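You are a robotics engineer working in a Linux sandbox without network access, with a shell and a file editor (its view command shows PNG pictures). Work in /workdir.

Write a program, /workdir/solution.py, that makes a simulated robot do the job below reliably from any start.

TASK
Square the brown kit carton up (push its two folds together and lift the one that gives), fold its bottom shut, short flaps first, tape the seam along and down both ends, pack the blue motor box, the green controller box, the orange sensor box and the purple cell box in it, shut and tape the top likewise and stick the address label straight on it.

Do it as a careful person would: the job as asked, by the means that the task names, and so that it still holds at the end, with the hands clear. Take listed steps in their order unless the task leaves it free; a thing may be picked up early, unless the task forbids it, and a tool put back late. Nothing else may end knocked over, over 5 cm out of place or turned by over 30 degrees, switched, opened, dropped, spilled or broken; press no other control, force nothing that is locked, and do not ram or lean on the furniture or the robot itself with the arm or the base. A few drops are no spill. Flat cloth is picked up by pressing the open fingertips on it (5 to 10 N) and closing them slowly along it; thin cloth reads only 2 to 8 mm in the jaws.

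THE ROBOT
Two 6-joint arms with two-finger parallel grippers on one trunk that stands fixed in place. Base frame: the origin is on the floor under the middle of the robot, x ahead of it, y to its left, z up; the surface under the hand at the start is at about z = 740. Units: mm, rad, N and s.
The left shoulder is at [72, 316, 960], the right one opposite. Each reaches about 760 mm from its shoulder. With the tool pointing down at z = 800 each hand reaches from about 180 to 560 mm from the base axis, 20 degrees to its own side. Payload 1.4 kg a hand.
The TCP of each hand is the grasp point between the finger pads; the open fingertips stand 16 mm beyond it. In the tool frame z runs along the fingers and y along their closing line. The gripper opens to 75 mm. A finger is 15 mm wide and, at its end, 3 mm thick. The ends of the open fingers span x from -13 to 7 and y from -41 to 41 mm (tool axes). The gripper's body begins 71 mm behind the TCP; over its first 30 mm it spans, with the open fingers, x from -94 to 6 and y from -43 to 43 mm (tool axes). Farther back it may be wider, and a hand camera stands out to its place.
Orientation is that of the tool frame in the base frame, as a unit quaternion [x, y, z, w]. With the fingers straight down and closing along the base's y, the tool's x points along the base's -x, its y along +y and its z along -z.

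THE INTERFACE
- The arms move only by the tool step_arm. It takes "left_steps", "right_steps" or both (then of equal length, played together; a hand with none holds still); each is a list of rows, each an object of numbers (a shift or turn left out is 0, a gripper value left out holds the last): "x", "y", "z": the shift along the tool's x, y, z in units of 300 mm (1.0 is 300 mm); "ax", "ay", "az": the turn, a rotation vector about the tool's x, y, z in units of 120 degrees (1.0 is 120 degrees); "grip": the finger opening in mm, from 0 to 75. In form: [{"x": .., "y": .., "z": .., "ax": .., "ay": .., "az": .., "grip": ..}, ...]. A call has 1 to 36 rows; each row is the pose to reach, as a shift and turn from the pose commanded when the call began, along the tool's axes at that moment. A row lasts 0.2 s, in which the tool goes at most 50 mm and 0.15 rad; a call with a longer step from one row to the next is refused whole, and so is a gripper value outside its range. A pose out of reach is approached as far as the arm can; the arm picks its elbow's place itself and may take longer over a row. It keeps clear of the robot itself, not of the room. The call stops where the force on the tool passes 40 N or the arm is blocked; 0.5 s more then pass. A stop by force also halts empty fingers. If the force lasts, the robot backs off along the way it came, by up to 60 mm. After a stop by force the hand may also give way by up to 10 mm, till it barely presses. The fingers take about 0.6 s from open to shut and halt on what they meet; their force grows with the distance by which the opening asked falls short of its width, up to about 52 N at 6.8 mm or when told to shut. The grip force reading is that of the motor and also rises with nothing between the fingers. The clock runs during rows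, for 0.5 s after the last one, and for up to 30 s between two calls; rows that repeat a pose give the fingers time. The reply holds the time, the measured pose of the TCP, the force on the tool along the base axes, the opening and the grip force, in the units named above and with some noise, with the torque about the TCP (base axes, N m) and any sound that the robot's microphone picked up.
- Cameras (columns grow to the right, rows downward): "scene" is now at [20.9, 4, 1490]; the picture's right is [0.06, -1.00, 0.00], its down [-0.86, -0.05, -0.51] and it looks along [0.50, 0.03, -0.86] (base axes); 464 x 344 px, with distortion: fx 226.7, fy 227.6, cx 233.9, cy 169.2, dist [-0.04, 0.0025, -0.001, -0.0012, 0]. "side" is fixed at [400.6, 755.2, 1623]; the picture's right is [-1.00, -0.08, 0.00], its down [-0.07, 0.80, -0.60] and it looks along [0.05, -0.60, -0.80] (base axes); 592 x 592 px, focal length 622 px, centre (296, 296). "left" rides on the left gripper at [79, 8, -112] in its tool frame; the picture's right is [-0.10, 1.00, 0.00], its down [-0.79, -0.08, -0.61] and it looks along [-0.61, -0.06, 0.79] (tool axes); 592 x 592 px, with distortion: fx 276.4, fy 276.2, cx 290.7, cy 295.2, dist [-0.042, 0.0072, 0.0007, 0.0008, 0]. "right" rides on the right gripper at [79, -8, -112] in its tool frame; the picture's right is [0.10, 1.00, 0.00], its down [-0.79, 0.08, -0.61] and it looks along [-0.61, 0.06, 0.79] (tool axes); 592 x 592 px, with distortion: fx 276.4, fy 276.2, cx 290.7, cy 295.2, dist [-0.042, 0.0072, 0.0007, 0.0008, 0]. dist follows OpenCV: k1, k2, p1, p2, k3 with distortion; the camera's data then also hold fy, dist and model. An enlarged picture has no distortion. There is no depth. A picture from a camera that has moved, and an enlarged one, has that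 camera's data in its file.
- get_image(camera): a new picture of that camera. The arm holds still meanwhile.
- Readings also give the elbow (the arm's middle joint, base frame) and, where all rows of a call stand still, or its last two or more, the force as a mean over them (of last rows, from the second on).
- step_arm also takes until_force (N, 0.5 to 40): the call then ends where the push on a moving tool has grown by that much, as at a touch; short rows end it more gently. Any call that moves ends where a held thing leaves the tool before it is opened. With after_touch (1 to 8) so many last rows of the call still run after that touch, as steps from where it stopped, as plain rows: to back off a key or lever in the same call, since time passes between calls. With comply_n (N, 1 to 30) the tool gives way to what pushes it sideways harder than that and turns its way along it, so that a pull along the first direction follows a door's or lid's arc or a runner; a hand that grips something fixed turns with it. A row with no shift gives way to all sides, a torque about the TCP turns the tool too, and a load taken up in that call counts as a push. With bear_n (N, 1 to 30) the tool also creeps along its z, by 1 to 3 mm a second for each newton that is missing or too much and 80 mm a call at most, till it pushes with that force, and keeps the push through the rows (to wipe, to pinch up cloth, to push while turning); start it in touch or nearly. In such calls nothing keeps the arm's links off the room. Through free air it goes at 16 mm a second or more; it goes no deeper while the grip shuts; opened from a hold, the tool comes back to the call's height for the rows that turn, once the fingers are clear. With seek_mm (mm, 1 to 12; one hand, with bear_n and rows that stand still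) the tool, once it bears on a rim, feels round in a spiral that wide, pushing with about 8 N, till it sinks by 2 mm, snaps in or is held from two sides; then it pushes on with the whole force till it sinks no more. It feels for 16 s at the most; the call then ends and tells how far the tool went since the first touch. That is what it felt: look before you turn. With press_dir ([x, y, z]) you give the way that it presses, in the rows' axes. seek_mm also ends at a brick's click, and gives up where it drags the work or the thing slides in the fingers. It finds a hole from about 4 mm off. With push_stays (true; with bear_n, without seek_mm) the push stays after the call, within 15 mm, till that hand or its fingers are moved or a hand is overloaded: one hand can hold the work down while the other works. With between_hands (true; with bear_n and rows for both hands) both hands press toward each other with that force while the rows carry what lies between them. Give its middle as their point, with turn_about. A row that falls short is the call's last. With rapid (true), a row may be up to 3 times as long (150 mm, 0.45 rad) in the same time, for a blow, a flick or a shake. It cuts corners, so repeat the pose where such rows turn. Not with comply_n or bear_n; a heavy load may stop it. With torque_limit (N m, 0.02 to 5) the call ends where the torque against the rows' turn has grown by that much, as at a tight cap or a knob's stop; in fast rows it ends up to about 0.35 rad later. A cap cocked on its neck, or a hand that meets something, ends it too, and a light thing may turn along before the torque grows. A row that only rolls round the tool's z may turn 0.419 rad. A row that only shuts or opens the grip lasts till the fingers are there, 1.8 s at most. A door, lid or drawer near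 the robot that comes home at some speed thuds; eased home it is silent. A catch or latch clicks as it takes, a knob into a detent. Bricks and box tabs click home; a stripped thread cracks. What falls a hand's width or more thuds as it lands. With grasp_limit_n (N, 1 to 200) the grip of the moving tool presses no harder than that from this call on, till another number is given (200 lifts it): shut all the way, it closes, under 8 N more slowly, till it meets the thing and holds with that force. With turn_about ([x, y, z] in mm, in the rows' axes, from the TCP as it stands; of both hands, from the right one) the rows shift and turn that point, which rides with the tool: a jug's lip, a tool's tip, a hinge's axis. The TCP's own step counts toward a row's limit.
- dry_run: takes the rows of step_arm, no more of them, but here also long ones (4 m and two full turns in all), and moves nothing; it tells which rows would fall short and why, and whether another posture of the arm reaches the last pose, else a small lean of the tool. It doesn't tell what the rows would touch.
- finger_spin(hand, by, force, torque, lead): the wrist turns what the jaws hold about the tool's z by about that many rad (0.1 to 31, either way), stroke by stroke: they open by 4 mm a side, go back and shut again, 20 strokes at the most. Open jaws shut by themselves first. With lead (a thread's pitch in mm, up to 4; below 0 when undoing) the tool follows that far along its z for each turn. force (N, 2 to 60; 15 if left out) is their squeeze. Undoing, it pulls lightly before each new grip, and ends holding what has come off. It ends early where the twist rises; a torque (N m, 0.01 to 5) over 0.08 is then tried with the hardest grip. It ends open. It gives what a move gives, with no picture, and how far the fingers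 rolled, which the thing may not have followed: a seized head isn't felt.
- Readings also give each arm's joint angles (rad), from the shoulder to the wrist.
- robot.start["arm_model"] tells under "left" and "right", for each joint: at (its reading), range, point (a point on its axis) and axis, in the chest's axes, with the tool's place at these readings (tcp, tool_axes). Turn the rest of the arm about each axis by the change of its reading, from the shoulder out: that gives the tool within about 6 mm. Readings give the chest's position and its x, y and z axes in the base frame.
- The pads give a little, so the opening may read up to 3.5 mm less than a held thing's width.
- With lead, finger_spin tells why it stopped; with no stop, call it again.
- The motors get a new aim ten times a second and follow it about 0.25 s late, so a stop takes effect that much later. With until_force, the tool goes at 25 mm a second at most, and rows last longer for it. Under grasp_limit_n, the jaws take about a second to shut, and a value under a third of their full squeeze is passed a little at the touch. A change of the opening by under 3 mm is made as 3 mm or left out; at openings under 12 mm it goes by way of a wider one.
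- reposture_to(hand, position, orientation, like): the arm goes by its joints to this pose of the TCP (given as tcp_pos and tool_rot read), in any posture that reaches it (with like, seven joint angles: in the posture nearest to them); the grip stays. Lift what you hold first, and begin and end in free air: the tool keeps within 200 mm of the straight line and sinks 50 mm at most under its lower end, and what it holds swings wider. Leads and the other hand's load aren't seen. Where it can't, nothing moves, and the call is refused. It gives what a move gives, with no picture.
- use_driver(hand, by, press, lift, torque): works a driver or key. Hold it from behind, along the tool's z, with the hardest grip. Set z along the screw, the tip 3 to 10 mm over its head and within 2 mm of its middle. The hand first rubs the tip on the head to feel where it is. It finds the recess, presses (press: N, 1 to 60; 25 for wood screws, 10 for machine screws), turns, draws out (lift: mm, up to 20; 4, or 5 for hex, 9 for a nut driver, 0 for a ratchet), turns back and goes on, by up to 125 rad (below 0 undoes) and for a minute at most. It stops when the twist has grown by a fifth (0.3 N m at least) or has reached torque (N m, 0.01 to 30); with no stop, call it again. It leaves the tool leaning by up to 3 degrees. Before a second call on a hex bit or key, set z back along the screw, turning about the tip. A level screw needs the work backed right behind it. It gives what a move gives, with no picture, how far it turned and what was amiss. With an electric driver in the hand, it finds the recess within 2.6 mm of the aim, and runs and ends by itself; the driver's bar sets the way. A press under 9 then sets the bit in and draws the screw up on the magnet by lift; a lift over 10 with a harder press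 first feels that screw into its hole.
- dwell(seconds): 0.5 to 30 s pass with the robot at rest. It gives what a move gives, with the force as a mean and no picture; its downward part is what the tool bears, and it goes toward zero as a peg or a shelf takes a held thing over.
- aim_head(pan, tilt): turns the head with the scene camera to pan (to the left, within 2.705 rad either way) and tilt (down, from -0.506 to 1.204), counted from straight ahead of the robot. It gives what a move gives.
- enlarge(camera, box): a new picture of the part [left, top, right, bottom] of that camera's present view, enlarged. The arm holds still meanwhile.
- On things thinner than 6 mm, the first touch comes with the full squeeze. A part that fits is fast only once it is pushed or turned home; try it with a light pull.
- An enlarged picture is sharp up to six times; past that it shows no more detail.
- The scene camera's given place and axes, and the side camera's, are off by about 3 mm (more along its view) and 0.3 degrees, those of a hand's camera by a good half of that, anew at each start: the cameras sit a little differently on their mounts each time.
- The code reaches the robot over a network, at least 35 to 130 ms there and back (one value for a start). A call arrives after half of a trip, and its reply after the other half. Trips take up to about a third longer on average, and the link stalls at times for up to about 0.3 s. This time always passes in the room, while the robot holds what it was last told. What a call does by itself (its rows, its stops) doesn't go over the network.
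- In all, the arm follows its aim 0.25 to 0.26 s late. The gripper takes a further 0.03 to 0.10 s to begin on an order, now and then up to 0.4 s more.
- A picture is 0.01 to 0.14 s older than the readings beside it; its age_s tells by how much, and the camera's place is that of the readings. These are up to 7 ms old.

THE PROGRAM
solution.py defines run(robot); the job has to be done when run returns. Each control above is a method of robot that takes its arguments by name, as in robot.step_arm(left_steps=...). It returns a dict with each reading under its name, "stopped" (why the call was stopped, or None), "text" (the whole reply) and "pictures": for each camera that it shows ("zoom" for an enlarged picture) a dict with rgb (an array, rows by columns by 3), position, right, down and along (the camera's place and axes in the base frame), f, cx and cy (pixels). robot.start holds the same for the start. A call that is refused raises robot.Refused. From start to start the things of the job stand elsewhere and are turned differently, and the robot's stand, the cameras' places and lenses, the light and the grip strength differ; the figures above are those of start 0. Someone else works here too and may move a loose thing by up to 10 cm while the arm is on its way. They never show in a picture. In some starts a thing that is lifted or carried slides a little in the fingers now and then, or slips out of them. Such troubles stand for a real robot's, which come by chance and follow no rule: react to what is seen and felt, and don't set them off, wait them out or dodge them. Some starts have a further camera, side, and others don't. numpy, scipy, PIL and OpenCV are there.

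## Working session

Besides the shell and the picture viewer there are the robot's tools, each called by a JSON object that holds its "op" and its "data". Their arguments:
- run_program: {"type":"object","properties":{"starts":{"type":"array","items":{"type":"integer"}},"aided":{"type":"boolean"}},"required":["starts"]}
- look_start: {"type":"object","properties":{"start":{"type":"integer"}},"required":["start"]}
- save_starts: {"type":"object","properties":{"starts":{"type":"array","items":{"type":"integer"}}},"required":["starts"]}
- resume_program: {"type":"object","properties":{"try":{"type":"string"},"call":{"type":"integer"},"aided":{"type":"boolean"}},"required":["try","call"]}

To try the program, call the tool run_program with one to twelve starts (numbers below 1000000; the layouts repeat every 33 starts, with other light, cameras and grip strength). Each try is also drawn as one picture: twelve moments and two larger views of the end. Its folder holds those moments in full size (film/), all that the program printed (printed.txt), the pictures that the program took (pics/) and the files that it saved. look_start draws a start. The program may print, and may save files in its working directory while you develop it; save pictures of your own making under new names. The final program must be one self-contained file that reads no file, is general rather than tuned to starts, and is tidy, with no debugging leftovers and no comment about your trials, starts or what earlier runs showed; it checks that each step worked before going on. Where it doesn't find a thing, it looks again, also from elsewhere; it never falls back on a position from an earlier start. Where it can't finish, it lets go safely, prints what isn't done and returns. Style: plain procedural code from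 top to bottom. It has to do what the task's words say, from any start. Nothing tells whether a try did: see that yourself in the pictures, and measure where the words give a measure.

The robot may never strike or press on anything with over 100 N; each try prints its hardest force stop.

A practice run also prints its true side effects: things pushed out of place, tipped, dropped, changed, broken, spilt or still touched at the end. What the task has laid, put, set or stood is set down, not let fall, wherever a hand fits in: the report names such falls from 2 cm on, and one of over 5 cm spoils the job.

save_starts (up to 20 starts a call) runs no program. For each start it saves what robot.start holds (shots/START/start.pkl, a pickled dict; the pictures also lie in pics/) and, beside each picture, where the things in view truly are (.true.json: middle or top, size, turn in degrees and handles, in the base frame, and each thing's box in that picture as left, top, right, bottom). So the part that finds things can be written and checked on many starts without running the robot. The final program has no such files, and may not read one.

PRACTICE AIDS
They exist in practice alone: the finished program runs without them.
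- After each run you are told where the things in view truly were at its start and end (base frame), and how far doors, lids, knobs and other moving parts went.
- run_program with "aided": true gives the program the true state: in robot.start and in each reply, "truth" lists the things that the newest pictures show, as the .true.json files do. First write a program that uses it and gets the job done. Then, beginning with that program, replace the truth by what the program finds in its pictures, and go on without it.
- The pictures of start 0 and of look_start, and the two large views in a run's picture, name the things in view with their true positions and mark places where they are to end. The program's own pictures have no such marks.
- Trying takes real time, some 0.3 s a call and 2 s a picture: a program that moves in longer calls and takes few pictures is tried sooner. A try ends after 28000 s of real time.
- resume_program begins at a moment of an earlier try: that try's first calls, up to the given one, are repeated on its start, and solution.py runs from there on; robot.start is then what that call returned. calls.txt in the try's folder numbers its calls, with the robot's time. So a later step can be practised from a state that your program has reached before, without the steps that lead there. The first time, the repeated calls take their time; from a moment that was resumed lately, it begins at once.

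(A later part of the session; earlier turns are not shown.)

```bash
cd /workdir && cat src/base.py src/main.py src/dev.py
```

```text
import itertools
import math
import numpy as np
import cv2
from scipy.spatial.transform import Rotation

HANDS = ("left", "right")
SIDE = {"left": 1.0, "right": -1.0}
TABLE = 740.0
X, Y, Z = np.eye(3)
S = {}


class Trouble(Exception):
    """A step that cannot be finished."""


# ---------------------------------------------------------------- geometry

def vec(*a):
    return np.array(a, float)


def unit(v):
    v = np.asarray(v, float)
    return v / np.linalg.norm(v)


def spin(w):
    """The rotation by a rotation vector in rad."""
    return cv2.Rodrigues(np.asarray(w, float))[0]


def rot(axis, deg):
    return spin(unit(axis) * math.radians(deg))


def rotvec(R):
    return Rotation.from_matrix(R).as_rotvec()


def pose(p, R=np.eye(3)):
    T = np.eye(4)
    T[:3, :3] = R
    T[:3, 3] = p
    return T


def inv(T):
    return pose(-T[:3, :3].T @ T[:3, 3], T[:3, :3].T)


def at(T, p):
    return np.asarray(p, float) @ T[:3, :3].T + T[:3, 3]


def nudge(x):
    """A small change of pose from three shifts in mm and three turns in degrees."""
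    return pose(x[:3], spin(np.radians(x[3:6])))


def shifted(T, d):
    return pose(T[:3, 3] + np.asarray(d, float), T[:3, :3])


def turned(T, point, axis, deg):
    R = rot(axis, deg)
    return pose(point + R @ (T[:3, 3] - point), R @ T[:3, :3])


def tool_axes(z, x):
    """Tool orientation with the fingers along z and the hand camera toward x."""
    z = unit(z)
    y = unit(np.cross(z, x))
    return np.column_stack([np.cross(y, z), y, z])


def blend(A, B, t):
    w = rotvec(A[:3, :3].T @ B[:3, :3])
    return pose(A[:3, 3] + t * (B[:3, 3] - A[:3, 3]), A[:3, :3] @ spin(w * t))


def gap(A, B):
    return np.linalg.norm(A[:3, 3] - B[:3, 3]), np.linalg.norm(rotvec(A[:3, :3].T @ B[:3, :3]))


# ---------------------------------------------------------------- kinematics

LOW = vec(-2.583, -1.536, 0.035, -1.536, 0.035, -2.059)
HIGH = vec(3.019, 2.059, 3.054, 1.536, 3.107, 2.059)
WRIST = vec(-44.0, 0.0, -166.3)
UPPER, FORE, FORE_BEND, NECK = 264.0, math.hypot(60, 245), math.atan2(60, 245), 74.0
TIP = vec(-3.0, 0.0, 16.0)
STIFF = vec(80, 80, 80, 10, 11, 10)
FLEX = np.radians([0.06, 0.06, 0.06, 0.5, 0.5, 0.5])
WIND_UP, WIND_UP_PER_N = 34.0, 5.0
STAND = [(pose([-30, 0, 1100]), vec(32, 32, 400), 32), (pose([0, 0, 870]), vec(150, 420, 20)), (pose([140, 0, 858]), vec(25, 420, 27))]


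def chain(hand, q):
    """Points and axes of the six joints, and the tool pose, for joint angles q."""
    s = SIDE[hand]
    points = np.array([[60, 0, 919], [80, 0, 960], [80, 0, 1224], [20, 0, 1469], [20, 0, 1543], [20, 0, 1543.0]])
    points[:, 1] = 300 * s
    axes = np.array([-s * Z, Y, Y, Y, -s * X, Y])
    T = pose([64, 133.7 * s, 1543], np.column_stack([X, s * Z, -s * Y]))
    for i in range(5, -1, -1):
        R = spin(axes[i] * q[i])
        points[i + 1:] = (points[i + 1:] - points[i]) @ R.T + points[i]
        axes[i + 1:] = axes[i + 1:] @ R.T
        T = pose(R @ (T[:3, 3] - points[i]) + points[i], R @ T[:3, :3])
    return points, axes, T


def joints_for(hand, T):
    """Joint angles for a tool pose and their least distance from a limit in rad (below 0: out of reach)."""
    s = SIDE[hand]
    w = at(T, WRIST) - vec(60, 300 * s, 960)
    swing = math.atan2(w[1], w[0])
    c, n = math.cos(swing), math.sin(swing)
    R = np.array([[c, n, 0], [-n, c, 0], [0, 0, 1]]) @ T[:3, :3]
    z = R[:, 2]
    q5 = math.acos(max(-1, min(1, -s * z[1])))
    pitch = math.atan2(z[0], z[2])
    if pitch < -1.0:
        pitch += 2 * math.pi
    out = math.hypot(w[0], w[1]) - 20 - NECK * math.sin(pitch)
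    up = w[2] - NECK * math.cos(pitch)
    d = math.hypot(out, up)
    bend = math.acos(max(-1, min(1, (d * d - UPPER ** 2 - FORE ** 2) / (2 * UPPER * FORE))))
    q2 = math.atan2(out, up) - math.atan2(FORE * math.sin(bend), UPPER + FORE * math.cos(bend))
    q3 = bend + FORE_BEND
    ref = vec(math.cos(pitch), 0, -math.sin(pitch))
    q6 = math.atan2(-s * np.cross(ref, R[:, 0]) @ z, ref @ R[:, 0])
    q = vec(-s * swing, q2, q3, pitch - q2 - q3, q5, q6)
    margin = min((q - LOW).min(), (HIGH - q).min(), (UPPER + FORE - d) / 150)
    return q, margin


def weight_torque(hand, q):
    """What the arm's own weight does to each joint, in N m."""
    points, axes, T = chain(hand, q)
    centres = np.vstack([points[1], (points[1:4] + points[2:5]) / 2, points[4], at(T, [-27, 0, -101])])
    weights = vec(0, 13.7, 9.8, 4.4, 3.9, 7.2)
    total = np.cumsum(weights[::-1])[::-1]
    levers = np.cumsum((centres * weights[:, None])[::-1], 0)[::-1] - total[:, None] * points
    return (axes[:, 1] * levers[:, 0] - axes[:, 0] * levers[:, 1]) / 1000


def true_pose(hand, q, error=None):
    """Where the tool truly is at motor angles q; error holds the joints' zero errors and the arm's base error."""
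    error = S["error"][hand] if error is None else error
    base = pose([60, 300 * SIDE[hand], 920])
    T = chain(hand, q + np.radians(error[:6]) + FLEX * weight_torque(hand, q))[2]
    return base @ nudge(error[6:12]) @ inv(base) @ T


def motor_joints(hand, T):
    """Motor angles that put the tool truly at T, and their least distance from a limit."""
    error = S["error"][hand]
    base = pose([60, 300 * SIDE[hand], 920])
    q, margin = joints_for(hand, base @ inv(nudge(error[6:12])) @ inv(base) @ T)
    q = q - np.radians(error[:6]) - FLEX * weight_torque(hand, q)
    straight = 1 - math.cos(max(0.0, q[2] - FORE_BEND) / 2)
    return q, min(margin, (q - LOW).min(), (HIGH - q).min(), straight * 3.4)


def reach_margin(hand, poses):
    return min(motor_joints(hand, T)[1] for T in poses)


def tip_pose(point, R, tip=TIP):
    return pose(np.asarray(point, float) - R @ tip, R)


def give(hand, q, push, point):
    """How far each joint has to be wound up for the tool to exert push (N) at one of its points."""
    points, axes, T = chain(hand, q)
    return (axes * np.cross(at(T, point) - points, np.asarray(push, float))).sum(1) / 1000 * (1 / STIFF + FLEX)


def pressing(hand, T, push, point=TIP, most=175.0):
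    """The pose to command so that the soft arm rests at T while it exerts push (N) at a point of the tool,
    or as much of it as the arm allows without taking itself for blocked."""
    q = motor_joints(hand, T)[0]
    wound = give(hand, q, push, point)
    aim = true_pose(hand, q + wound)
    far = np.linalg.norm(aim[:3, 3] - T[:3, 3]) + 1e-6
    share = min(most / far, WIND_UP / max(WIND_UP, far - WIND_UP_PER_N * np.linalg.norm(push)))
    return aim if share >= 1 else true_pose(hand, q + wound * share)


def command_for(hand, T):
    """The pose to send for the tool to come to T, making up for the weight of what the hand holds."""
    q, margin = motor_joints(hand, T)
    if margin < -0.08:
        raise Trouble(f"the {hand} hand can't reach {T[:3, 3].round()}")
    if margin < 0: print('beyond reach',hand,T[:3,3],np.degrees(q))
    if hand in S["load"]:
        weight, point = S["load"][hand]
        q = q + give(hand, q, weight * Z, point)
    return chain(hand, np.clip(q, np.maximum(LOW + 0.005, (-9, -9, FORE_BEND + 0.15, -9, -9, -9)), HIGH - 0.005))[2]


# ---------------------------------------------------------------- moving

def begin(robot):
    S["robot"] = robot
    S["reply"] = robot.start
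    S["error"] = {h: np.zeros(12) for h in HANDS}
    S["load"], S["held"], S["taken at"], S["places"], S["flaps"] = {}, {}, {}, {}, {}
    S["heard"], S["stopped"] = "", set()
    S["things"] = {"table": [(pose([600, 0, TABLE - 50]), vec(450, 900, 50))], "stand": STAND}
    S["sent"] = {h: read_pose(h) for h in HANDS}
    S["aim"] = {h: where(h) for h in HANDS}


def read_pose(hand):
    r = S["reply"]
    return pose(r[hand + "_tcp_pos"], Rotation.from_quat(r[hand + "_tool_rot"]).as_matrix())


def under_load(hand, q):
    """Motor angles q with the give of the links under what the hand is pressing on."""
    return q - FLEX * STIFF * (joints_for(hand, S["sent"][hand])[0] - q)


def where(hand):
    return true_pose(hand, under_load(hand, joints_for(hand, read_pose(hand))[0]))


def force(hand):
    return np.array(S["reply"][hand + "_wrist_force"], float)


def width(hand):
    return S["reply"][hand + "_width"]


def call(name, **args):
    r = getattr(S["robot"], name)(**args)
    if "left_tcp_pos" in r:
        S["reply"] = r
    S["heard"] += "".join(line for line in r["text"].split("\n") if line.startswith("heard"))
    return r


def row_for(start, T, grip):
    D = inv(start) @ T
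    row = dict(zip(("x", "y", "z"), map(float, D[:3, 3] / 300)))
    row.update(zip(("ax", "ay", "az"), map(float, rotvec(D[:3, :3]) / math.radians(120))))
    if grip is not None:
        row["grip"] = float(grip)
    return row


def move(paths, speed=200.0, turn=0.68, grips=None, hold=0, **options):
    """Takes the hands through their lists of poses together; tells why it stopped early, or None."""
    paths = {h: ([p] if isinstance(p, np.ndarray) and p.ndim == 2 else list(p)) for h, p in paths.items()}
    grips = grips or {}
    for h in grips:
        paths.setdefault(h, [S["aim"][h]])
    last = {h: S["aim"][h] for h in paths}
    aims = []
    for k in range(max(len(p) for p in paths.values())):
        goal = {h: p[min(k, len(p) - 1)] for h, p in paths.items()}
        gaps = [gap(last[h], goal[h]) for h in paths]
        n = max(1, math.ceil(max(max(d / speed, a / turn) for d, a in gaps) / 0.2 - 1e-6))
        aims += [{h: blend(last[h], goal[h], (i + 1) / n) for h in paths} for i in range(n)]
        last = goal
    aims += [last] * hold
    rapid = speed > 225 or turn > 0.7
    if rapid:
        options["rapid"] = True
    rows, row_aims, last = [], [], S["sent"]
    for aim in aims:
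        row = {h: command_for(h, T) for h, T in aim.items()}
        n = 1 + int(max(max(d / 48, a / 0.145) for d, a in (gap(last[h], row[h]) for h in row)) / (3 if rapid else 1))
        rows += [{h: blend(last[h], row[h], (i + 1) / n) for h in row} for i in range(n)]
        row_aims += [aim] * n
        last = row
    first = 0
    while first < len(rows):
        end = first + 1
        while end < min(len(rows), first + 36) and all(gap(S["sent"][h], T)[1] < 2.0 for h, T in rows[end].items()):
            end += 1
        steps = {h + "_steps": [row_for(S["sent"][h], row[h], grips.get(h)) for row in rows[first:end]] for h in paths}
        reply = call("step_arm", **steps, **options)
        if reply["stopped"] or "as far as the arm can" in reply["text"]:
            S["stopped"] = set(HANDS)
            for h in paths:
                S["sent"][h] = read_pose(h)
                S["aim"][h] = where(h)
            return reply["stopped"] or "out of reach"
        S["sent"].update(rows[end - 1])
        S["aim"].update(row_aims[end - 1])
        first = end
    return None


def start_afresh(hand):
    """After a stop the commanded pose is known only roughly; an absolute move on the spot makes it known again."""
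    r, T = S["reply"], read_pose(hand)
    try:
        call("reposture_to", hand=hand, position=r[hand + "_tcp_pos"], orientation=r[hand + "_tool_rot"], like=r[hand + "_joint angles"])
    except S["robot"].Refused:
        return
    S["sent"][hand] = T
    S["aim"][hand] = where(hand)
    S["stopped"].discard(hand)


def settle(goals, within=1.5, tries=2):
    """Makes up for the joints' friction till the fingertips are at their goals."""
    for _ in range(tries):
        off = {h: at(T, TIP) - at(where(h), TIP) for h, T in goals.items()}
        paths = {h: shifted(S["aim"][h], d * min(1.0, 8 / np.linalg.norm(d))) for h, d in off.items() if np.linalg.norm(d) > within}
        if not paths:
            return
        move(paths)


# ---------------------------------------------------------------- the job

def get_ready():
    survey(calibrate()); mark('surveyed')
    bring_gun(gun_rest)
    find_carton()


def put_gun_back():
    find("label", round_about(S["places"]["label"], 250))
    bring_gun(gun_home)


def let_go():
    """Sets down what a hand holds where it took it, and takes the hands out of the way."""
    for hand in ("right", "left"):
        try:
            back_off([hand])
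            if hand in S["held"]:
                T = S["taken at"][hand]
                travel({hand: shifted(T, 60 * Z)})
                move({hand: T}, speed=70)
                del S["held"][hand], S["load"][hand]
                move({}, grips={hand: 75})
                move({hand: shifted(T, 60 * Z)})
            travel({hand: PARK[hand]})
        except (Trouble, S["robot"].Refused) as trouble:
            print(f"The {hand} hand stays where it is: {trouble}.")


STEPS = (("find the things and make room", get_ready),
         ("square the carton up", square_up),
         ("stand it bottom up", lambda: tip_over("bottom up")),
         ("fold and tape its bottom", lambda: shut(BOTTOM)),
         ("stand it upright", lambda: tip_over("upright")),
         ("pack the four boxes", pack),
         ("fold and tape its top", lambda: shut(TOP)),
         ("put the tape gun back", put_gun_back),
         ("stick the label on", stick_label))


def run(robot):
    begin(robot)
    for k, (_, step) in enumerate(STEPS):
        try:
            step(); mark(f'step{k}')
        except Exception as trouble:
            print(f"I have to stop: {trouble}. Not done: {'; '.join(words for words, _ in STEPS[k:])}."); trace()
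            return let_go()
    print("The carton is packed, taped and labelled.")


# ---------------------------------------------------------------- development only
import pickle, os, json, copy, time
np.set_printoptions(precision=1, suppress=True, linewidth=170)
_call = call
_print = print


def print(*a, **k):
    with open("out.txt", "a") as f:
        _print(*a, **k, file=f)


DEV = {"n": 0, "t0": time.time()}


def call(name, **args):
    r = _call(name, **args)
    DEV["n"] += 1
    DEV["truth"] = r.get("truth", DEV.get("truth"))
    with open("log.txt", "a") as f:
        a = {k: (len(v) if k.endswith("steps") else v) for k, v in args.items()}
        keep = [l for l in r["text"].split("\n") if not l.startswith(("chest", "head", "left_elbow", "right_elbow"))]
        f.write(f"#{DEV['n']} {name} {a} real {time.time()-DEV['t0']:.1f} stopped={r.get('stopped')} | " + " | ".join(keep) + "\n")
    return r


_move = move


def move(*a, **k):
    out = _move(*a, **k)
    with open("rec.jsonl", "a") as f:
        r = S["reply"]
        f.write(json.dumps({"n": DEV["n"], "t": r["t"], "stop": out, "truth": r.get("truth"), **{h: {"aim": S["aim"][h].tolist(), "T": where(h).tolist(), "F": r[h + "_wrist_force"], "M": r[h + "_torque"], "w": width(h)} for h in HANDS}}) + "\n")
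    return out


CASTS = {198: ((170.6, 185.1, 171.6), (157.1, 168.7, 159.2), (183.4, 202.4, 198.1)), 199: ((201, 205.2, 198.1), (174.3, 193.2, 191.9), (157.7, 175.8, 172.3)),
         204: ((132.2, 148.7, 145.3), (136.9, 152.4, 151.5), (140.4, 158.8, 157.1)), 207: ((195.5, 211.5, 211.4), (169.8, 181.5, 180.9), (162.6, 180.5, 177.7)),
         215: ((166.3, 180.7, 179.3), (167.4, 187.5, 185.4), (158.1, 171.2, 167.9)), 216: ((183.1, 192.2, 186.6), (170.2, 174.6, 165.3), (186, 191.9, 185.2)),
         218: ((158.1, 170.9, 167.2), (186.2, 205.1, 203.8), (159, 179.8, 180.6)), 220: ((186.1, 203.1, 205.6), (186.8, 184.8, 176.3), (160.2, 174.8, 177)),
         225: ((149.1, 170.4, 178.7), (166.9, 185.3, 188.1), (146, 167.4, 173.3)), 226: ((157.4, 180.7, 182.9), (156.8, 173.1, 175.9), (127.8, 155.4, 166.8)),
         230: ((202.7, 215.3, 210.5), (202.4, 224.6, 227.4), (192.8, 210.1, 209.6))}


def mark(name):
    """Saves the program's state so that a try can be resumed here."""
    print(f"== mark {name} call {DEV['n']} t {S['reply']['t']}")
    st = {k: v for k, v in S.items() if k not in ("robot", "reply", "carton picture")}
    st["lens"] = {c: dict({k: v for k, v in p.items() if k not in ("brown", "light")}, rgb=np.zeros(p["rgb"].shape, np.uint8)) for c, p in st.get("lens", {}).items()}
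    pickle.dump((DEV["n"], st), open(f"mark_{name}.pkl", "wb"))


def restore(robot, blob):
    import base64, zlib
    n, st = pickle.loads(zlib.decompress(base64.b64decode(blob[start_no()])))
    S.update(st)
    S.setdefault("places", {}); S.setdefault("load", {}); S.setdefault("held", {}); S.setdefault("things", {"table": [(pose([600, 0, TABLE - 50]), vec(450, 900, 50))]})
    S["things"]["stand"] = STAND; S.setdefault("heard", ""); S.setdefault("taken at", {}); S.setdefault("stopped", set())
    S["robot"] = robot
    S["reply"] = robot.start
    DEV["n"] = n
    S.setdefault("gain", {c: TABLE_COLOUR / vec(*v) for c, v in zip(("scene", "left", "right"), CASTS.get(start_no(), [TABLE_COLOUR] * 3))})


_stayed = carton_stayed


def carton_stayed(*a):
    if "carton picture" not in S:
        S["carton picture"] = carton_picture(230)
    return _stayed(*a)


def show(tag="", hands=HANDS):
    for h in hands:
        T, A = where(h), S["aim"][h]
        print(f"[{DEV['n']}] {tag} {h[0]} tip {at(T,TIP)} off {at(T,TIP)-at(A,TIP)} roff {np.degrees(rotvec(T[:3,:3]@A[:3,:3].T))} F {force(h)} w {width(h)} m {motor_joints(h,A)[1]:.2f}", (S["reply"]["stopped"] or "")[:70])


def snap(name, camera="side", centre=None, span=None):
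    """Debug picture: the whole view, or an enlargement round a point (span in mm)."""
    from PIL import Image
    if centre is None:
        r = call("get_image", camera=camera)
        p = r["pictures"][camera]
    else:
        c = S.setdefault("devcams", {}).get(camera)
        if c is None or camera in HANDS:
            c = call("get_image", camera=camera)["pictures"][camera]
            c = S["devcams"][camera] = dict({k: v for k, v in c.items() if k != "rgb"}, shape=c["rgb"].shape)
        d = np.asarray(centre, float) - c["position"]
        z = d @ c["along"]
        u, v, half = c["cx"] + c["f"] * (d @ c["right"]) / z, c["cy"] + c["f"] * (d @ c["down"]) / z, c["f"] * span / z / 2
        H, W = c["shape"][:2]
        hv = half * H / W
        r = call("enlarge", camera=camera, box=[int(max(0, u - half)), int(max(0, v - hv)), int(min(W, u + half)), int(min(H, v + hv))])
        p = r["pictures"]["zoom"]
    Image.fromarray(np.asarray(p["rgb"], np.uint8)).save(f"s{DEV['n']:04d}_{name}.png")
    return p


def truth(name=None):
    T = {t["name"].replace("brown kit ", ""): t for t in DEV.get("truth") or []}
    return T if name is None else T.get(name)


def tell(tag=""):
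    T = truth()
    out = []
    for n, t in T.items():
        if "now" in t:
            if abs(t["now"]) > 0.95: out.append(f"{''.join(w[0] for w in n.split()[1:])}={t['now']:.1f}")
    c = T.get("carton")
    print(f"[{DEV['n']}] {tag} carton", c and (c["centre"], c["yaw"], c["tilt"]), " ".join(sorted(out)))


def note(name, thing):
    pickle.dump((thing, {k: v for k, v in S.items() if k not in ("robot", "carton picture")}, DEV.get("truth")), open(f"n{DEV['n']:04d}_{name}.pkl", "wb"))


def start_no():
    return int(os.getcwd().split("start")[-1].split("_")[0])


def true_carton():
    """(stance, numbers, flaps) from the truth of the panels in view."""
    from scipy.optimize import least_squares
    T = truth(); obs = {}; flaps = dict(S.get("flaps", {})); ang = None
    for n, t in T.items():
        w = n.split()
        if n == "carton": obs["front"] = t["centre"]
        elif w[0] == "carton" and w[-1] == "wall": obs[w[1]] = t["centre"]; ang = t["now"] if w[1] != "back" else 180 - t["now"]
        elif w[0] == "carton" and w[-1] == "flap":
            k = (w[1], -1 if w[2] == "bottom" else 1); obs[k] = t["centre"]; flaps[k] = t["now"]
    if len(obs) < 3: return None
    c = np.mean(list(obs.values()), 0); best = None
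    for st in STANCES:
        for yaw in (-90, 90):
            def f(x):
                B = tube(st, x, flaps)
                return np.concatenate([B[k][0][:3, 3] - v for k, v in obs.items()] + [[0 if ang is None else 3 * (x[3] - ang)]])
            r = least_squares(f, [c[0], c[1], yaw, ang or 90], max_nfev=12)
            if best is None or r.cost < best[0]: best = (r.cost, st, r.x, yaw)
    return best[1], best[2], flaps, math.sqrt(2 * best[0] / len(obs))


def report(stance, x, share):
    t = true_carton() if DEV.get("truth") else None
    print(f"[{DEV['n']}] SEEN {stance} {x} share {share:.2f}", f"TRUE {t[0]} {t[1]} rms {t[3]:.1f} err {x - t[1]}" if t else "")


def report_thing(name, T):
    t = next((t for n, t in truth().items() if n.startswith({"gun": "red tape", "label": "address"}.get(name, name))), None)
    x = table_numbers(T @ pose([-141.5, 50.5, 0]) if name == "gun" else T)
    print(f"[{DEV['n']}] SEEN {name} {x}", t and (t["centre"], t["yaw"], t["tilt"]))


def film(name, centre=(430, 0, 860), span=560):
    if DEV.get("film"):
        snap(name, "side" if "side" in DEV.setdefault("cams", list(S["robot"].start["pictures"]) + ["side"] * (start_no() == 45)) else "scene", vec(*centre), span); tell(name)


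def trace():
    import traceback
    print(traceback.format_exc()[-900:])


def work(first=0):
    for k, (_, step) in list(enumerate(STEPS))[first:]:
        try:
            step(); mark(f'step{k}')
        except Exception as trouble:
            print(f"I have to stop: {trouble}. Not done: {'; '.join(words for words, _ in STEPS[k:])}."); trace()
            return let_go()
    print("The carton is packed, taped and labelled.")
```

```bash
cd /workdir && cat src/see.py src/label.py; grep -n "on_plane\|rays(\|force(" src/*.py exp/common.py | head -20
```

```text
# ---------------------------------------------------------------- cameras

TABLE_COLOUR = vec(168, 185, 182)


def camera_pose(pic):
    R = np.column_stack([pic["right"], pic["down"], pic["along"]])
    return pose(pic["position"], Rotation.from_matrix(R).as_matrix())


def picture(camera, points=None):
    """A new picture with its camera's true pose under "C"; with points, an enlargement round them."""
    if points is None:
        pic = dict(call("get_image", camera=camera)["pictures"][camera])
    else:
        whole = S["lens"][camera]
        C = where(camera) @ S["mount"][camera] if camera in HANDS else whole["C"]
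        px = project(whole, C, points)
        h, w = whole["rgb"].shape[:2]
        middle, half = (px.min(0) + px.max(0)) / 2, min(0.5, max(1 / 12, (np.ptp(px, axis=0) / (w, h)).max() / 2)) * vec(w, h)
        middle = np.clip(middle, half, (w, h) - half)
        box = [int(round(v)) for v in (*(middle - half), *(middle + half))]
        pic = dict(call("enlarge", camera=camera, box=box)["pictures"]["zoom"])
    pic["rgb"] = np.float32(pic["rgb"] * S["gain"][camera])
    if camera in HANDS:
        pic["q"] = under_load(camera, joints_for(camera, camera_pose(pic) @ inv(S["given mount"][camera]))[0])
        pic["C"] = true_pose(camera, pic["q"]) @ S["mount"][camera]
    else:
        pic["C"] = camera_pose(pic) @ S["mount"][camera]
        pic["hidden"] = behind_arms(pic)
    if points is None:
        S["lens"][camera] = pic
    return pic


def behind_arms(pic):
    """The pixels of a picture that the arms, and what they hold, may cover."""
    mask = np.zeros(pic["rgb"].shape[:2], np.uint8)
    balls = np.vstack([arm_balls(h, where(h), width(h)) for h in HANDS])
    depth = (balls[:, :3] - pic["C"][:3, 3]) @ pic["C"][:3, 2]
    for p, r in zip(project(pic, pic["C"], balls[:, :3]), pic["f"] * (balls[:, 3] + 16) / np.maximum(depth, 100)):
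        cv2.circle(mask, (int(p[0]), int(p[1])), int(r), 1, -1)
    return mask > 0


def project(pic, C, points):
    """Pixels of base-frame points in a picture taken from camera pose C."""
    p = (np.asarray(points, float) - C[:3, 3]) @ C[:3, :3]
    depth = np.maximum(p[..., 2], 1.0)
    a, b = np.clip(p[..., 0] / depth, -2, 2), np.clip(p[..., 1] / depth, -2, 2)
    k1, k2, p1, p2, k3 = pic.get("dist", np.zeros(5))
    r = a * a + b * b
    a, b = a * k + 2 * p1 * a * b + p2 * (r + 2 * a * a), b * k + p1 * (r + 2 * b * b) + 2 * p2 * a * b
    return np.stack([pic["cx"] - 0.5 + pic["f"] * a, pic["cy"] - 0.5 + pic.get("fy", pic["f"]) * b], -1)


def rays(pic, C, pixels):
    K = np.array([[pic["f"], 0, pic["cx"] - 0.5], [0, pic.get("fy", pic["f"]), pic["cy"] - 0.5], [0, 0, 1]])
    p = cv2.undistortPoints(np.asarray(pixels, float).reshape(-1, 1, 2), K, np.asarray(pic.get("dist", np.zeros(5)), float))[:, 0]
    return np.column_stack([p, np.ones(len(p))]) @ C[:3, :3].T


def on_plane(pic, C, pixels, height):
    d = rays(pic, C, pixels)
    return C[:3, 3] + d * ((height - C[2, 3]) / np.minimum(d[:, 2], -1e-3))[:, None]


def plan_view(pic, image, height, area, step=2.0):
    """An image of a picture laid out on a level plane: rows go along x, columns along y."""
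    x, y = np.meshgrid(np.arange(area[0], area[1], step), np.arange(area[2], area[3], step), indexing="ij")
    px = project(pic, pic["C"], np.stack([x, y, np.full_like(x, height)], -1)).astype(np.float32)
    return cv2.remap(np.asarray(image, np.float32), px[..., 0], px[..., 1], cv2.INTER_LINEAR)


def balance(camera, pics):
    """Takes a camera's colour cast out of these and all later pictures, by the bare table: the greenest large thing in view."""
    rgb = np.vstack([cv2.blur(plan_view(p, p["rgb"], TABLE, (330, 600, -450, 450), 4.0), (3, 3)).reshape(-1, 3) for p in pics])
    rgb = rgb[rgb[:, 1] > 0.5 * np.percentile(rgb[:, 1], 90)]
    tint = rgb / rgb[:, 1:2]
    bare = tint[:, 0] <= np.percentile(tint[:, 0], 30)
    for _ in range(3):
        off = np.abs(tint - np.median(tint[bare], 0)).max(1)
        bare = off <= max(0.03, off.min())
    gain = TABLE_COLOUR / np.median(rgb[bare], 0)
    S["gain"][camera] = S["gain"][camera] * gain
    for pic in pics:
        pic["rgb"] = np.float32(pic["rgb"] * gain)


def find_shape(pic, likeness, height, shape, size, yaws, area, step=2.0, rim=8.0):
    """The best place and turn for a level shape that is alike inside and unlike round it, and its score.
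    shape(x, y) tells how far outside a point lies; size is how far the shape reaches from its origin."""
    view = plan_view(pic, likeness, height, area, step)
    n = int((size + 2 * rim) / step)
    x, y = np.meshgrid(np.arange(-n, n + 1) * step, np.arange(-n, n + 1) * step, indexing="ij")
    best = None, -1.0
    for yaw in yaws:
        c, s = math.cos(math.radians(yaw)), math.sin(math.radians(yaw))
        out = shape(c * x + s * y, c * y - s * x)
        inside, ring = np.clip(0.5 - out / step, 0, 1), np.clip(0.5 - (out - rim) / step, 0, 1)
        ring = ring - inside
        score = cv2.filter2D(view, -1, inside / inside.sum() - 0.5 * ring / ring.sum(), borderType=cv2.BORDER_CONSTANT)
        i, j = np.unravel_index(score.argmax(), score.shape)
        if score[i, j] > best[1]:
            best = pose([area[0] + i * step, area[2] + j * step, height], rot(Z, yaw)), float(score[i, j])
    return best


def oblong(half):
    return lambda x, y: np.maximum(np.abs(x) - half[0], np.abs(y) - half[1])


# ---------------------------------------------------------------- fitting models to pictures

CORNERS = np.array([[a, b, c] for a in (-1, 1) for b in (-1, 1) for c in (-1, 1)], float)


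def brownness(pic):
    if "brown" not in pic:
        rgb = cv2.GaussianBlur(np.asarray(pic["rgb"], np.float32), (0, 0), 0.7)
        pic["light"] = rgb.sum(2)
        pic["brown"] = (rgb[..., 1] - rgb[..., 2]) / (pic["light"] + 40)
    return pic["brown"]


def sample(image, pixels):
    p = np.asarray(pixels, np.float32)
    return cv2.remap(image, p[..., 0], p[..., 1], cv2.INTER_LINEAR, borderMode=cv2.BORDER_REPLICATE)


def outline(pic, C, blocks, spacing=6.0):
    """Points on the outline of some blocks (pose, half size): block, place in it, pixel, outward normal."""
    h, w = pic["rgb"].shape[:2]
    mask = np.zeros((2 * h, 2 * w), np.uint8)
    which, local, ahead, middle = [], [], [], []
    for k, (T, half) in enumerate(blocks):
        corners = CORNERS * half
        if ((at(T, corners) - C[:3, 3]) @ C[:3, 2]).min() < 30:
            continue
        px = project(pic, C, at(T, corners))
        hull = cv2.convexHull(px.astype(np.float32), returnPoints=False)[:, 0]
        rim = []
        for a, b in zip(hull, np.roll(hull, -1)):
            n = int(min(200, np.linalg.norm(px[a] - px[b]) / spacing))
            rim.append(corners[a] + np.linspace(0, 1, 6)[:, None] * (corners[b] - corners[a]))
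            if n:
                p = corners[a] + ((np.arange(n) + 0.5) / n)[:, None] * (corners[b] - corners[a])
                which += [k] * n
                local.append(p)
                ahead.append(at(T, p + unit(corners[b] - corners[a])))
                middle += [px.mean(0)] * n
        cv2.fillPoly(mask, [np.int32((project(pic, C, at(T, np.vstack(rim))) * 2 + 0.5) * 8)], 1, shift=3)
    if not which:
        return np.zeros(0, int), np.zeros((0, 3)), np.zeros((0, 2)), np.zeros((0, 2))
    cv2.drawContours(mask, cv2.findContours(mask, cv2.RETR_EXTERNAL, cv2.CHAIN_APPROX_SIMPLE)[0], -1, 1, -1)
    which, local = np.array(which), np.vstack(local)
    px = project(pic, C, place(blocks, which, local))
    along = project(pic, C, np.vstack(ahead)) - px
    normal = along[:, ::-1] * (1, -1) / (np.linalg.norm(along, axis=1, keepdims=True) + 1e-9)
    normal *= np.sign(((px - np.array(middle)) * normal).sum(1, keepdims=True))
    keep = (px > 3).all(1) & (px < (w - 4, h - 4)).all(1)
    for d in (1.2, 4, 8):
        probe = np.clip(np.int32((px + d * normal) * 2 + 1), 0, (2 * w - 1, 2 * h - 1))
        keep &= mask[probe[:, 1], probe[:, 0]] == 0
        if "hidden" in pic:
            keep &= ~pic["hidden"][probe[:, 1] // 2, probe[:, 0] // 2]
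    return which[keep], local[keep], px[keep], normal[keep]


def place(blocks, which, local):
    T = np.array([b[0] for b in blocks])[which]
    return np.einsum("nij,nj->ni", T[:, :3, :3], local) + T[:, :3, 3]


def brown_edges(pic, px, normal, reach):
    """How far along each normal the brown card ends, and whether that edge was seen."""
    steps = np.arange(-reach - 5, reach + 5.01, 0.5)
    line = px[:, None] + steps[None, :, None] * normal[:, None]
    brown, light = sample(brownness(pic), line), sample(pic["light"], line)
    drop = brown[:, 7:-13] - brown[:, 13:-7]
    drop = np.where((light[:, 20:] > 0.5 * light[:, :-20]) & (brown[:, :-20] - brown[:, 20:] > 0.04), drop, 0)
    s = steps[10:-10]
    best = (drop * np.exp(-0.5 * (s / reach) ** 2)).argmax(1)
    near = np.abs(s[None] - s[best][:, None]) <= 1.5
    weight = np.where(near, np.maximum(drop - 0.6 * drop[np.arange(len(px)), best][:, None], 0), 0) + 1e-9 * near
    return (weight * s).sum(1) / weight.sum(1), drop[np.arange(len(px)), best] > 0.025


def fit(pics, build, x, sigma, reaches, guess=None, near=1.5):
    """Fits numbers x, each good to about sigma, so that the blocks that build(x) gives with the camera poses
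    lie on the edges in the pictures. Gives x, and for each picture how many outline points agree of how many."""
    start, x, sigma = np.array(x, float), np.array(x if guess is None else guess, float), np.array(sigma, float)
    for reach in reaches:
        cameras, blocks = build(x)
        found = []
        for pic, C in zip(pics, cameras):
            which, local, px, normal = outline(pic, C, blocks)
            shift, seen = brown_edges(pic, px, normal, reach) if len(px) else (np.zeros(0), np.zeros(0, bool))
            found.append((which[seen], local[seen], (px + shift[:, None] * normal)[seen], normal[seen], len(px)))

        def misses(x):
            cameras, blocks = build(x)
            return np.concatenate([((project(pic, C, place(blocks, f[0], f[1])) - f[2]) * f[3]).sum(1)
                                   for pic, C, f in zip(pics, cameras, found)])

        r = misses(x)
        J = np.column_stack([(misses(x + d) - r) / 0.01 for d in np.diag(sigma) * 0.01])
        step = np.zeros(len(x))
        for scale in (reach / 2, reach / 3, reach / 4, reach / 5):
            weight = 0.3 / max(1.0, reach / 6) ** 2 / (1 + ((r + J @ step) / max(scale, 0.6)) ** 2)
            step = -np.linalg.solve(J.T @ (J * weight[:, None]) + np.eye(len(x)), J.T @ (weight * r) + (x - start) / sigma)
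        x = x + step * sigma
    parts = np.split(np.abs(misses(x)), np.cumsum([len(f[0]) for f in found])[:-1])
    return x, [(int((p < near).sum()), f[4]) for p, f in zip(parts, found)]


# ---------------------------------------------------------------- the carton

CARD, LONG, SHORT, HIGH_WALL = 3.5, 220.0, 150.0, 101.0
WALLS = ("front", "right", "back", "left")


def panels(T, angle, flaps=None):
    """The carton's twelve panels. T lies under the middle of its front wall, x along it, z into the carton;
    angle is that between the walls; flaps holds the angle by which each (wall, end) is folded in."""
    hinge = T @ pose([-LONG / 2, 0, CARD])
    blocks = {}
    for wall, length, turn in zip(WALLS, (LONG, SHORT) * 2, (angle, 180 - angle) * 2):
        middle = hinge @ pose([length / 2, 0, -CARD / 2])
        blocks[wall] = middle, vec(length / 2, HIGH_WALL / 2, CARD / 2)
        inset, reach = (0.0, 77.0) if length == LONG else (CARD, 69.0)
        for end in (-1, 1):
            crease = middle @ pose([0, end * (HIGH_WALL / 2 - inset), 0], rot(X, end * (flaps or {}).get((wall, end), 0.0)))
            blocks[wall, end] = crease @ pose([0, end * (inset + reach / 2), 0]), vec(length / 2 - 3, reach / 2, CARD / 2)
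        hinge = hinge @ pose([length, 0, 0], rot(Y, -turn))
    return blocks


# ---------------------------------------------------------------- the label

PINCH, FREE = -42.0, 98.0


def label_hold(slant, pitch):
    """The tool's pose in the label's frame, with one finger over and one under its near end."""
    return tip_pose(vec(PINCH, -0.4 * slant, 0), rot(Y, pitch) @ rot(Z, slant) @ tool_axes(X, Y))


def pinch_ease(how):
    ways = [S["places"]["label"] @ pose(d) @ label_hold(*how) for d in ((0, 0, 0), (-30, 0, 0), (-40, 0, 90))]
    return min(ease_of({"right": ways}, 30, ["label"]), 12 + room("right", ways[:1], 30))


def label_place(x):
    """Where the label belongs: on the top's right half, along the seam."""
    o, u, w = mouth("upright", x)
    return pose(o - 33 * w + CARD / 2 * Z, rot(Z, x[2]))


def laying(x, slant, angle, up=0.0):
    """The tool's pose while the label slopes down at an angle from the fingers to the place of its far end."""
    return label_place(x) @ pose(rot(Y, angle) @ vec(-FREE, 0, 0) + (FREE, 0, up)) @ label_hold(slant, 30)


def on_label(hand, x, along, up, push=0.0):
    """A hand's fingertips on the label's middle line; the right ones lie across it."""
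    P = label_place(x)
    R = leaning(-P[:3, 1], 0, 30) if hand == "right" else from_side("left", heading(-62)[0], 30, 0)
    return pressing(hand, tip_pose(at(P, (along, 0, up)), R, EDGE), -push * Z, EDGE)


def laying_ease(x, slant):
    right = [laying(x, slant, 45, 35), laying(x, slant, 4), shifted(laying(x, slant, 4, 40), -70 * heading(x[2])[0]), on_label("right", x, 52, 40)]
    pressed = {"left": [on_label("left", x, 25, 0, 7)], "right": [on_label("right", x, along, 0, 8) for along in (-52, 52)]}
    return ease_of({"right": right, "left": [on_label("left", x, 25, 50)]}, 10, pressed=pressed)


def label_seen(T):
    """The label's pose near a pose as the head's camera shows it, and the share of it that is white."""
    pic = picture("scene", at(T, CORNERS * (110, 100, 20)))
    _, strength, light = colours(pic)
    free = ~pic["hidden"] | (light > np.percentile(light, 90))
    white = np.clip((0.07 - strength) / 0.03, -1, 1) * np.clip(light / np.percentile(light, 97) * 3 - 1, 0, 1) - 0.4
    seen, paper = match(pic, [T], [(CORNERS * LABEL, white * free)])
    note('label',(pic,T)); print(f"[{DEV['n']}] label seen",table_numbers(inv(T)@seen),share_of(white, paper)+0.4)
    return seen, share_of(white, paper) + 0.4


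def take_label(how):
    """Pinches the label's near end and peels it off the feeder; tells whether the feeder is empty then."""
    L = S["places"]["label"]

    def hold(back, up=0.0):
        return L @ pose([-back, 0, up]) @ label_hold(*how)

    def on_feeder():
        return see_label(picture("scene", at(L, CORNERS * (150, 150, 40))), round_about(L, 170))

    travel({**PARK, "right": hold(40, 40)}, grips={"right": 30})
    seen = on_feeder(); print('label before', seen is not None and table_numbers(inv(L)@seen))
    if seen is None or gap(seen, L)[0] > 10:
        if gap(find("label", round_about(L, 250)), L)[0] > 10:
            return False
        travel({"right": hold(40, 40)})
    move({"right": hold(30)}, speed=100)
    settle({"right": hold(30)}, 1.0)
    move({"right": shifted(S["aim"]["right"], 30 * L[:3, 0])}, speed=80)
    settle({"right": hold(0)})
    move({}, grips={"right": 0}, grasp_limit_n=20); show('pinched', ['right'])
    move({"right": hold(20, 10)}, speed=50)
    move({"right": hold(40, 90)}, speed=70)
    travel({"right": laying(S["carton"][1], how[0], 45, 35)}, hold=1)
    return on_feeder() is None


def lay_label(slant):
    """Sets the label's far end down, lowers the rest after it, lets go of it and presses it on all along."""
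    if not carton_stayed(5):
        travel({"right": laying(carton_toward(35), slant, 45, 35)})
    x = S["carton"][1]
    move({"right": laying(x, slant, 45, 8)}, speed=70)
    settle({"right": laying(x, slant, 45, 8)})
    lag = S["aim"]["right"][:3, 3] - laying(x, slant, 45, 8)[:3, 3]
    move({"right": [shifted(laying(x, slant, angle), lag) for angle in (43, 35, 25, 15, 8, 4)]}, speed=60); show('laid',['right'])
    travel({"left": on_label("left", x, 25, 50)}, grips={"left": 0})
    move({"left": [on_label("left", x, 25, 8), on_label("left", x, 25, 0, 6)]}, speed=70)
    move({}, grips={"right": 8})
    T, u = S["aim"]["right"], heading(x[2])[0]
    move({"right": [shifted(T, -32 * u), shifted(T, 40 * Z - 70 * u)]}, speed=50); film('laid',label_place(x)[:3,3],300)
    back_off(["left"])
    travel({"left": PARK["left"], "right": on_label("right", x, 52, 40)}, grips={"right": 40})
    move({"right": [on_label("right", x, along, *dab) for along in np.linspace(52, -52, 9) for dab in ((12, 0), (0, 0), (0, 8), (0, 8), (0, 0), (12, 0))]}, speed=120)
    back_off(["right"])


def stick_label():
    holds = [(slant, pitch) for pitch in (25, 33, 41, 49) for slant in (15, 30, 0)]
    places = [(a, b, yaw) for yaw in (32, 42, 52, 62) for a in (420, 400, 440) for b in (20, -10, 50, -40, -70)]
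    for attempt in range(5):
        if attempt:
            find("label", round_about(S["places"]["label"], 250))
        score, how = easiest(holds, pinch_ease, 6); print('pinch',how,score)
        if score < -30:
            raise Trouble("the label is out of reach")
        slide_till(lambda x: laying_ease(x, how[0]), places); mark('faced')
        if not take_label(how):
            continue
        lay_label(how[0])
        find_carton()
        P = label_place(S["carton"][1])
        seen, share = label_seen(P)
        if share > 0.5 and (gap(seen, P)[0] > 25 or gap(seen, P)[1] > 0.15):
            raise Trouble("the label doesn't lie straight on the top")
        if share > 0.5:
            return
    raise Trouble("I can't get the label onto the carton")
src/base.py:232:def force(hand):
src/dev.py:80:        print(f"[{DEV['n']}] {tag} {h[0]} tip {at(T,TIP)} off {at(T,TIP)-at(A,TIP)} roff {np.degrees(rotvec(T[:3,:3]@A[:3,:3].T))} F {force(h)} w {width(h)} m {motor_joints(h,A)[1]:.2f}", (S["reply"]["stopped"] or "")[:70])
src/see.py:60:def rays(pic, C, pixels):
src/see.py:66:def on_plane(pic, C, pixels, height):
src/see.py:67:    d = rays(pic, C, pixels)
src/tape.py:168:            print(f"[{DEV['n']}] {np.array(stops[0])} at {((G:=where('right')@inv(hold))[:3,3]-o-2*Z)@axes} lean {math.degrees(math.atan2(G[:3,0]@u,-G[2,0])):.0f} roll {math.degrees(math.asin(G[2,2])):.0f} trim {trim} F {force('right')@axes} L {(at(where('left'),EDGE)-o-2*Z)@axes} apart {between(*(arm_balls(h,where(h),width(h)) for h in HANDS)):.0f}",[l for l in S['reply']['text'].split('\n') if 'hear' in l])
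exp/common.py:42:    print(f"[{DEV['n']}] {tag} roller {(G[:3,3]-o)@B} psi {psi(G):.1f} roll {math.degrees(math.asin(G[2,2])):.1f} aim-at {(A[:3,3]-G[:3,3])@B} F {force('right')@B} w {width('right')}",S['reply']['stopped'] or '',[l for l in S['reply']['text'].split('\n') if 'sound' in l or 'hear' in l])
```

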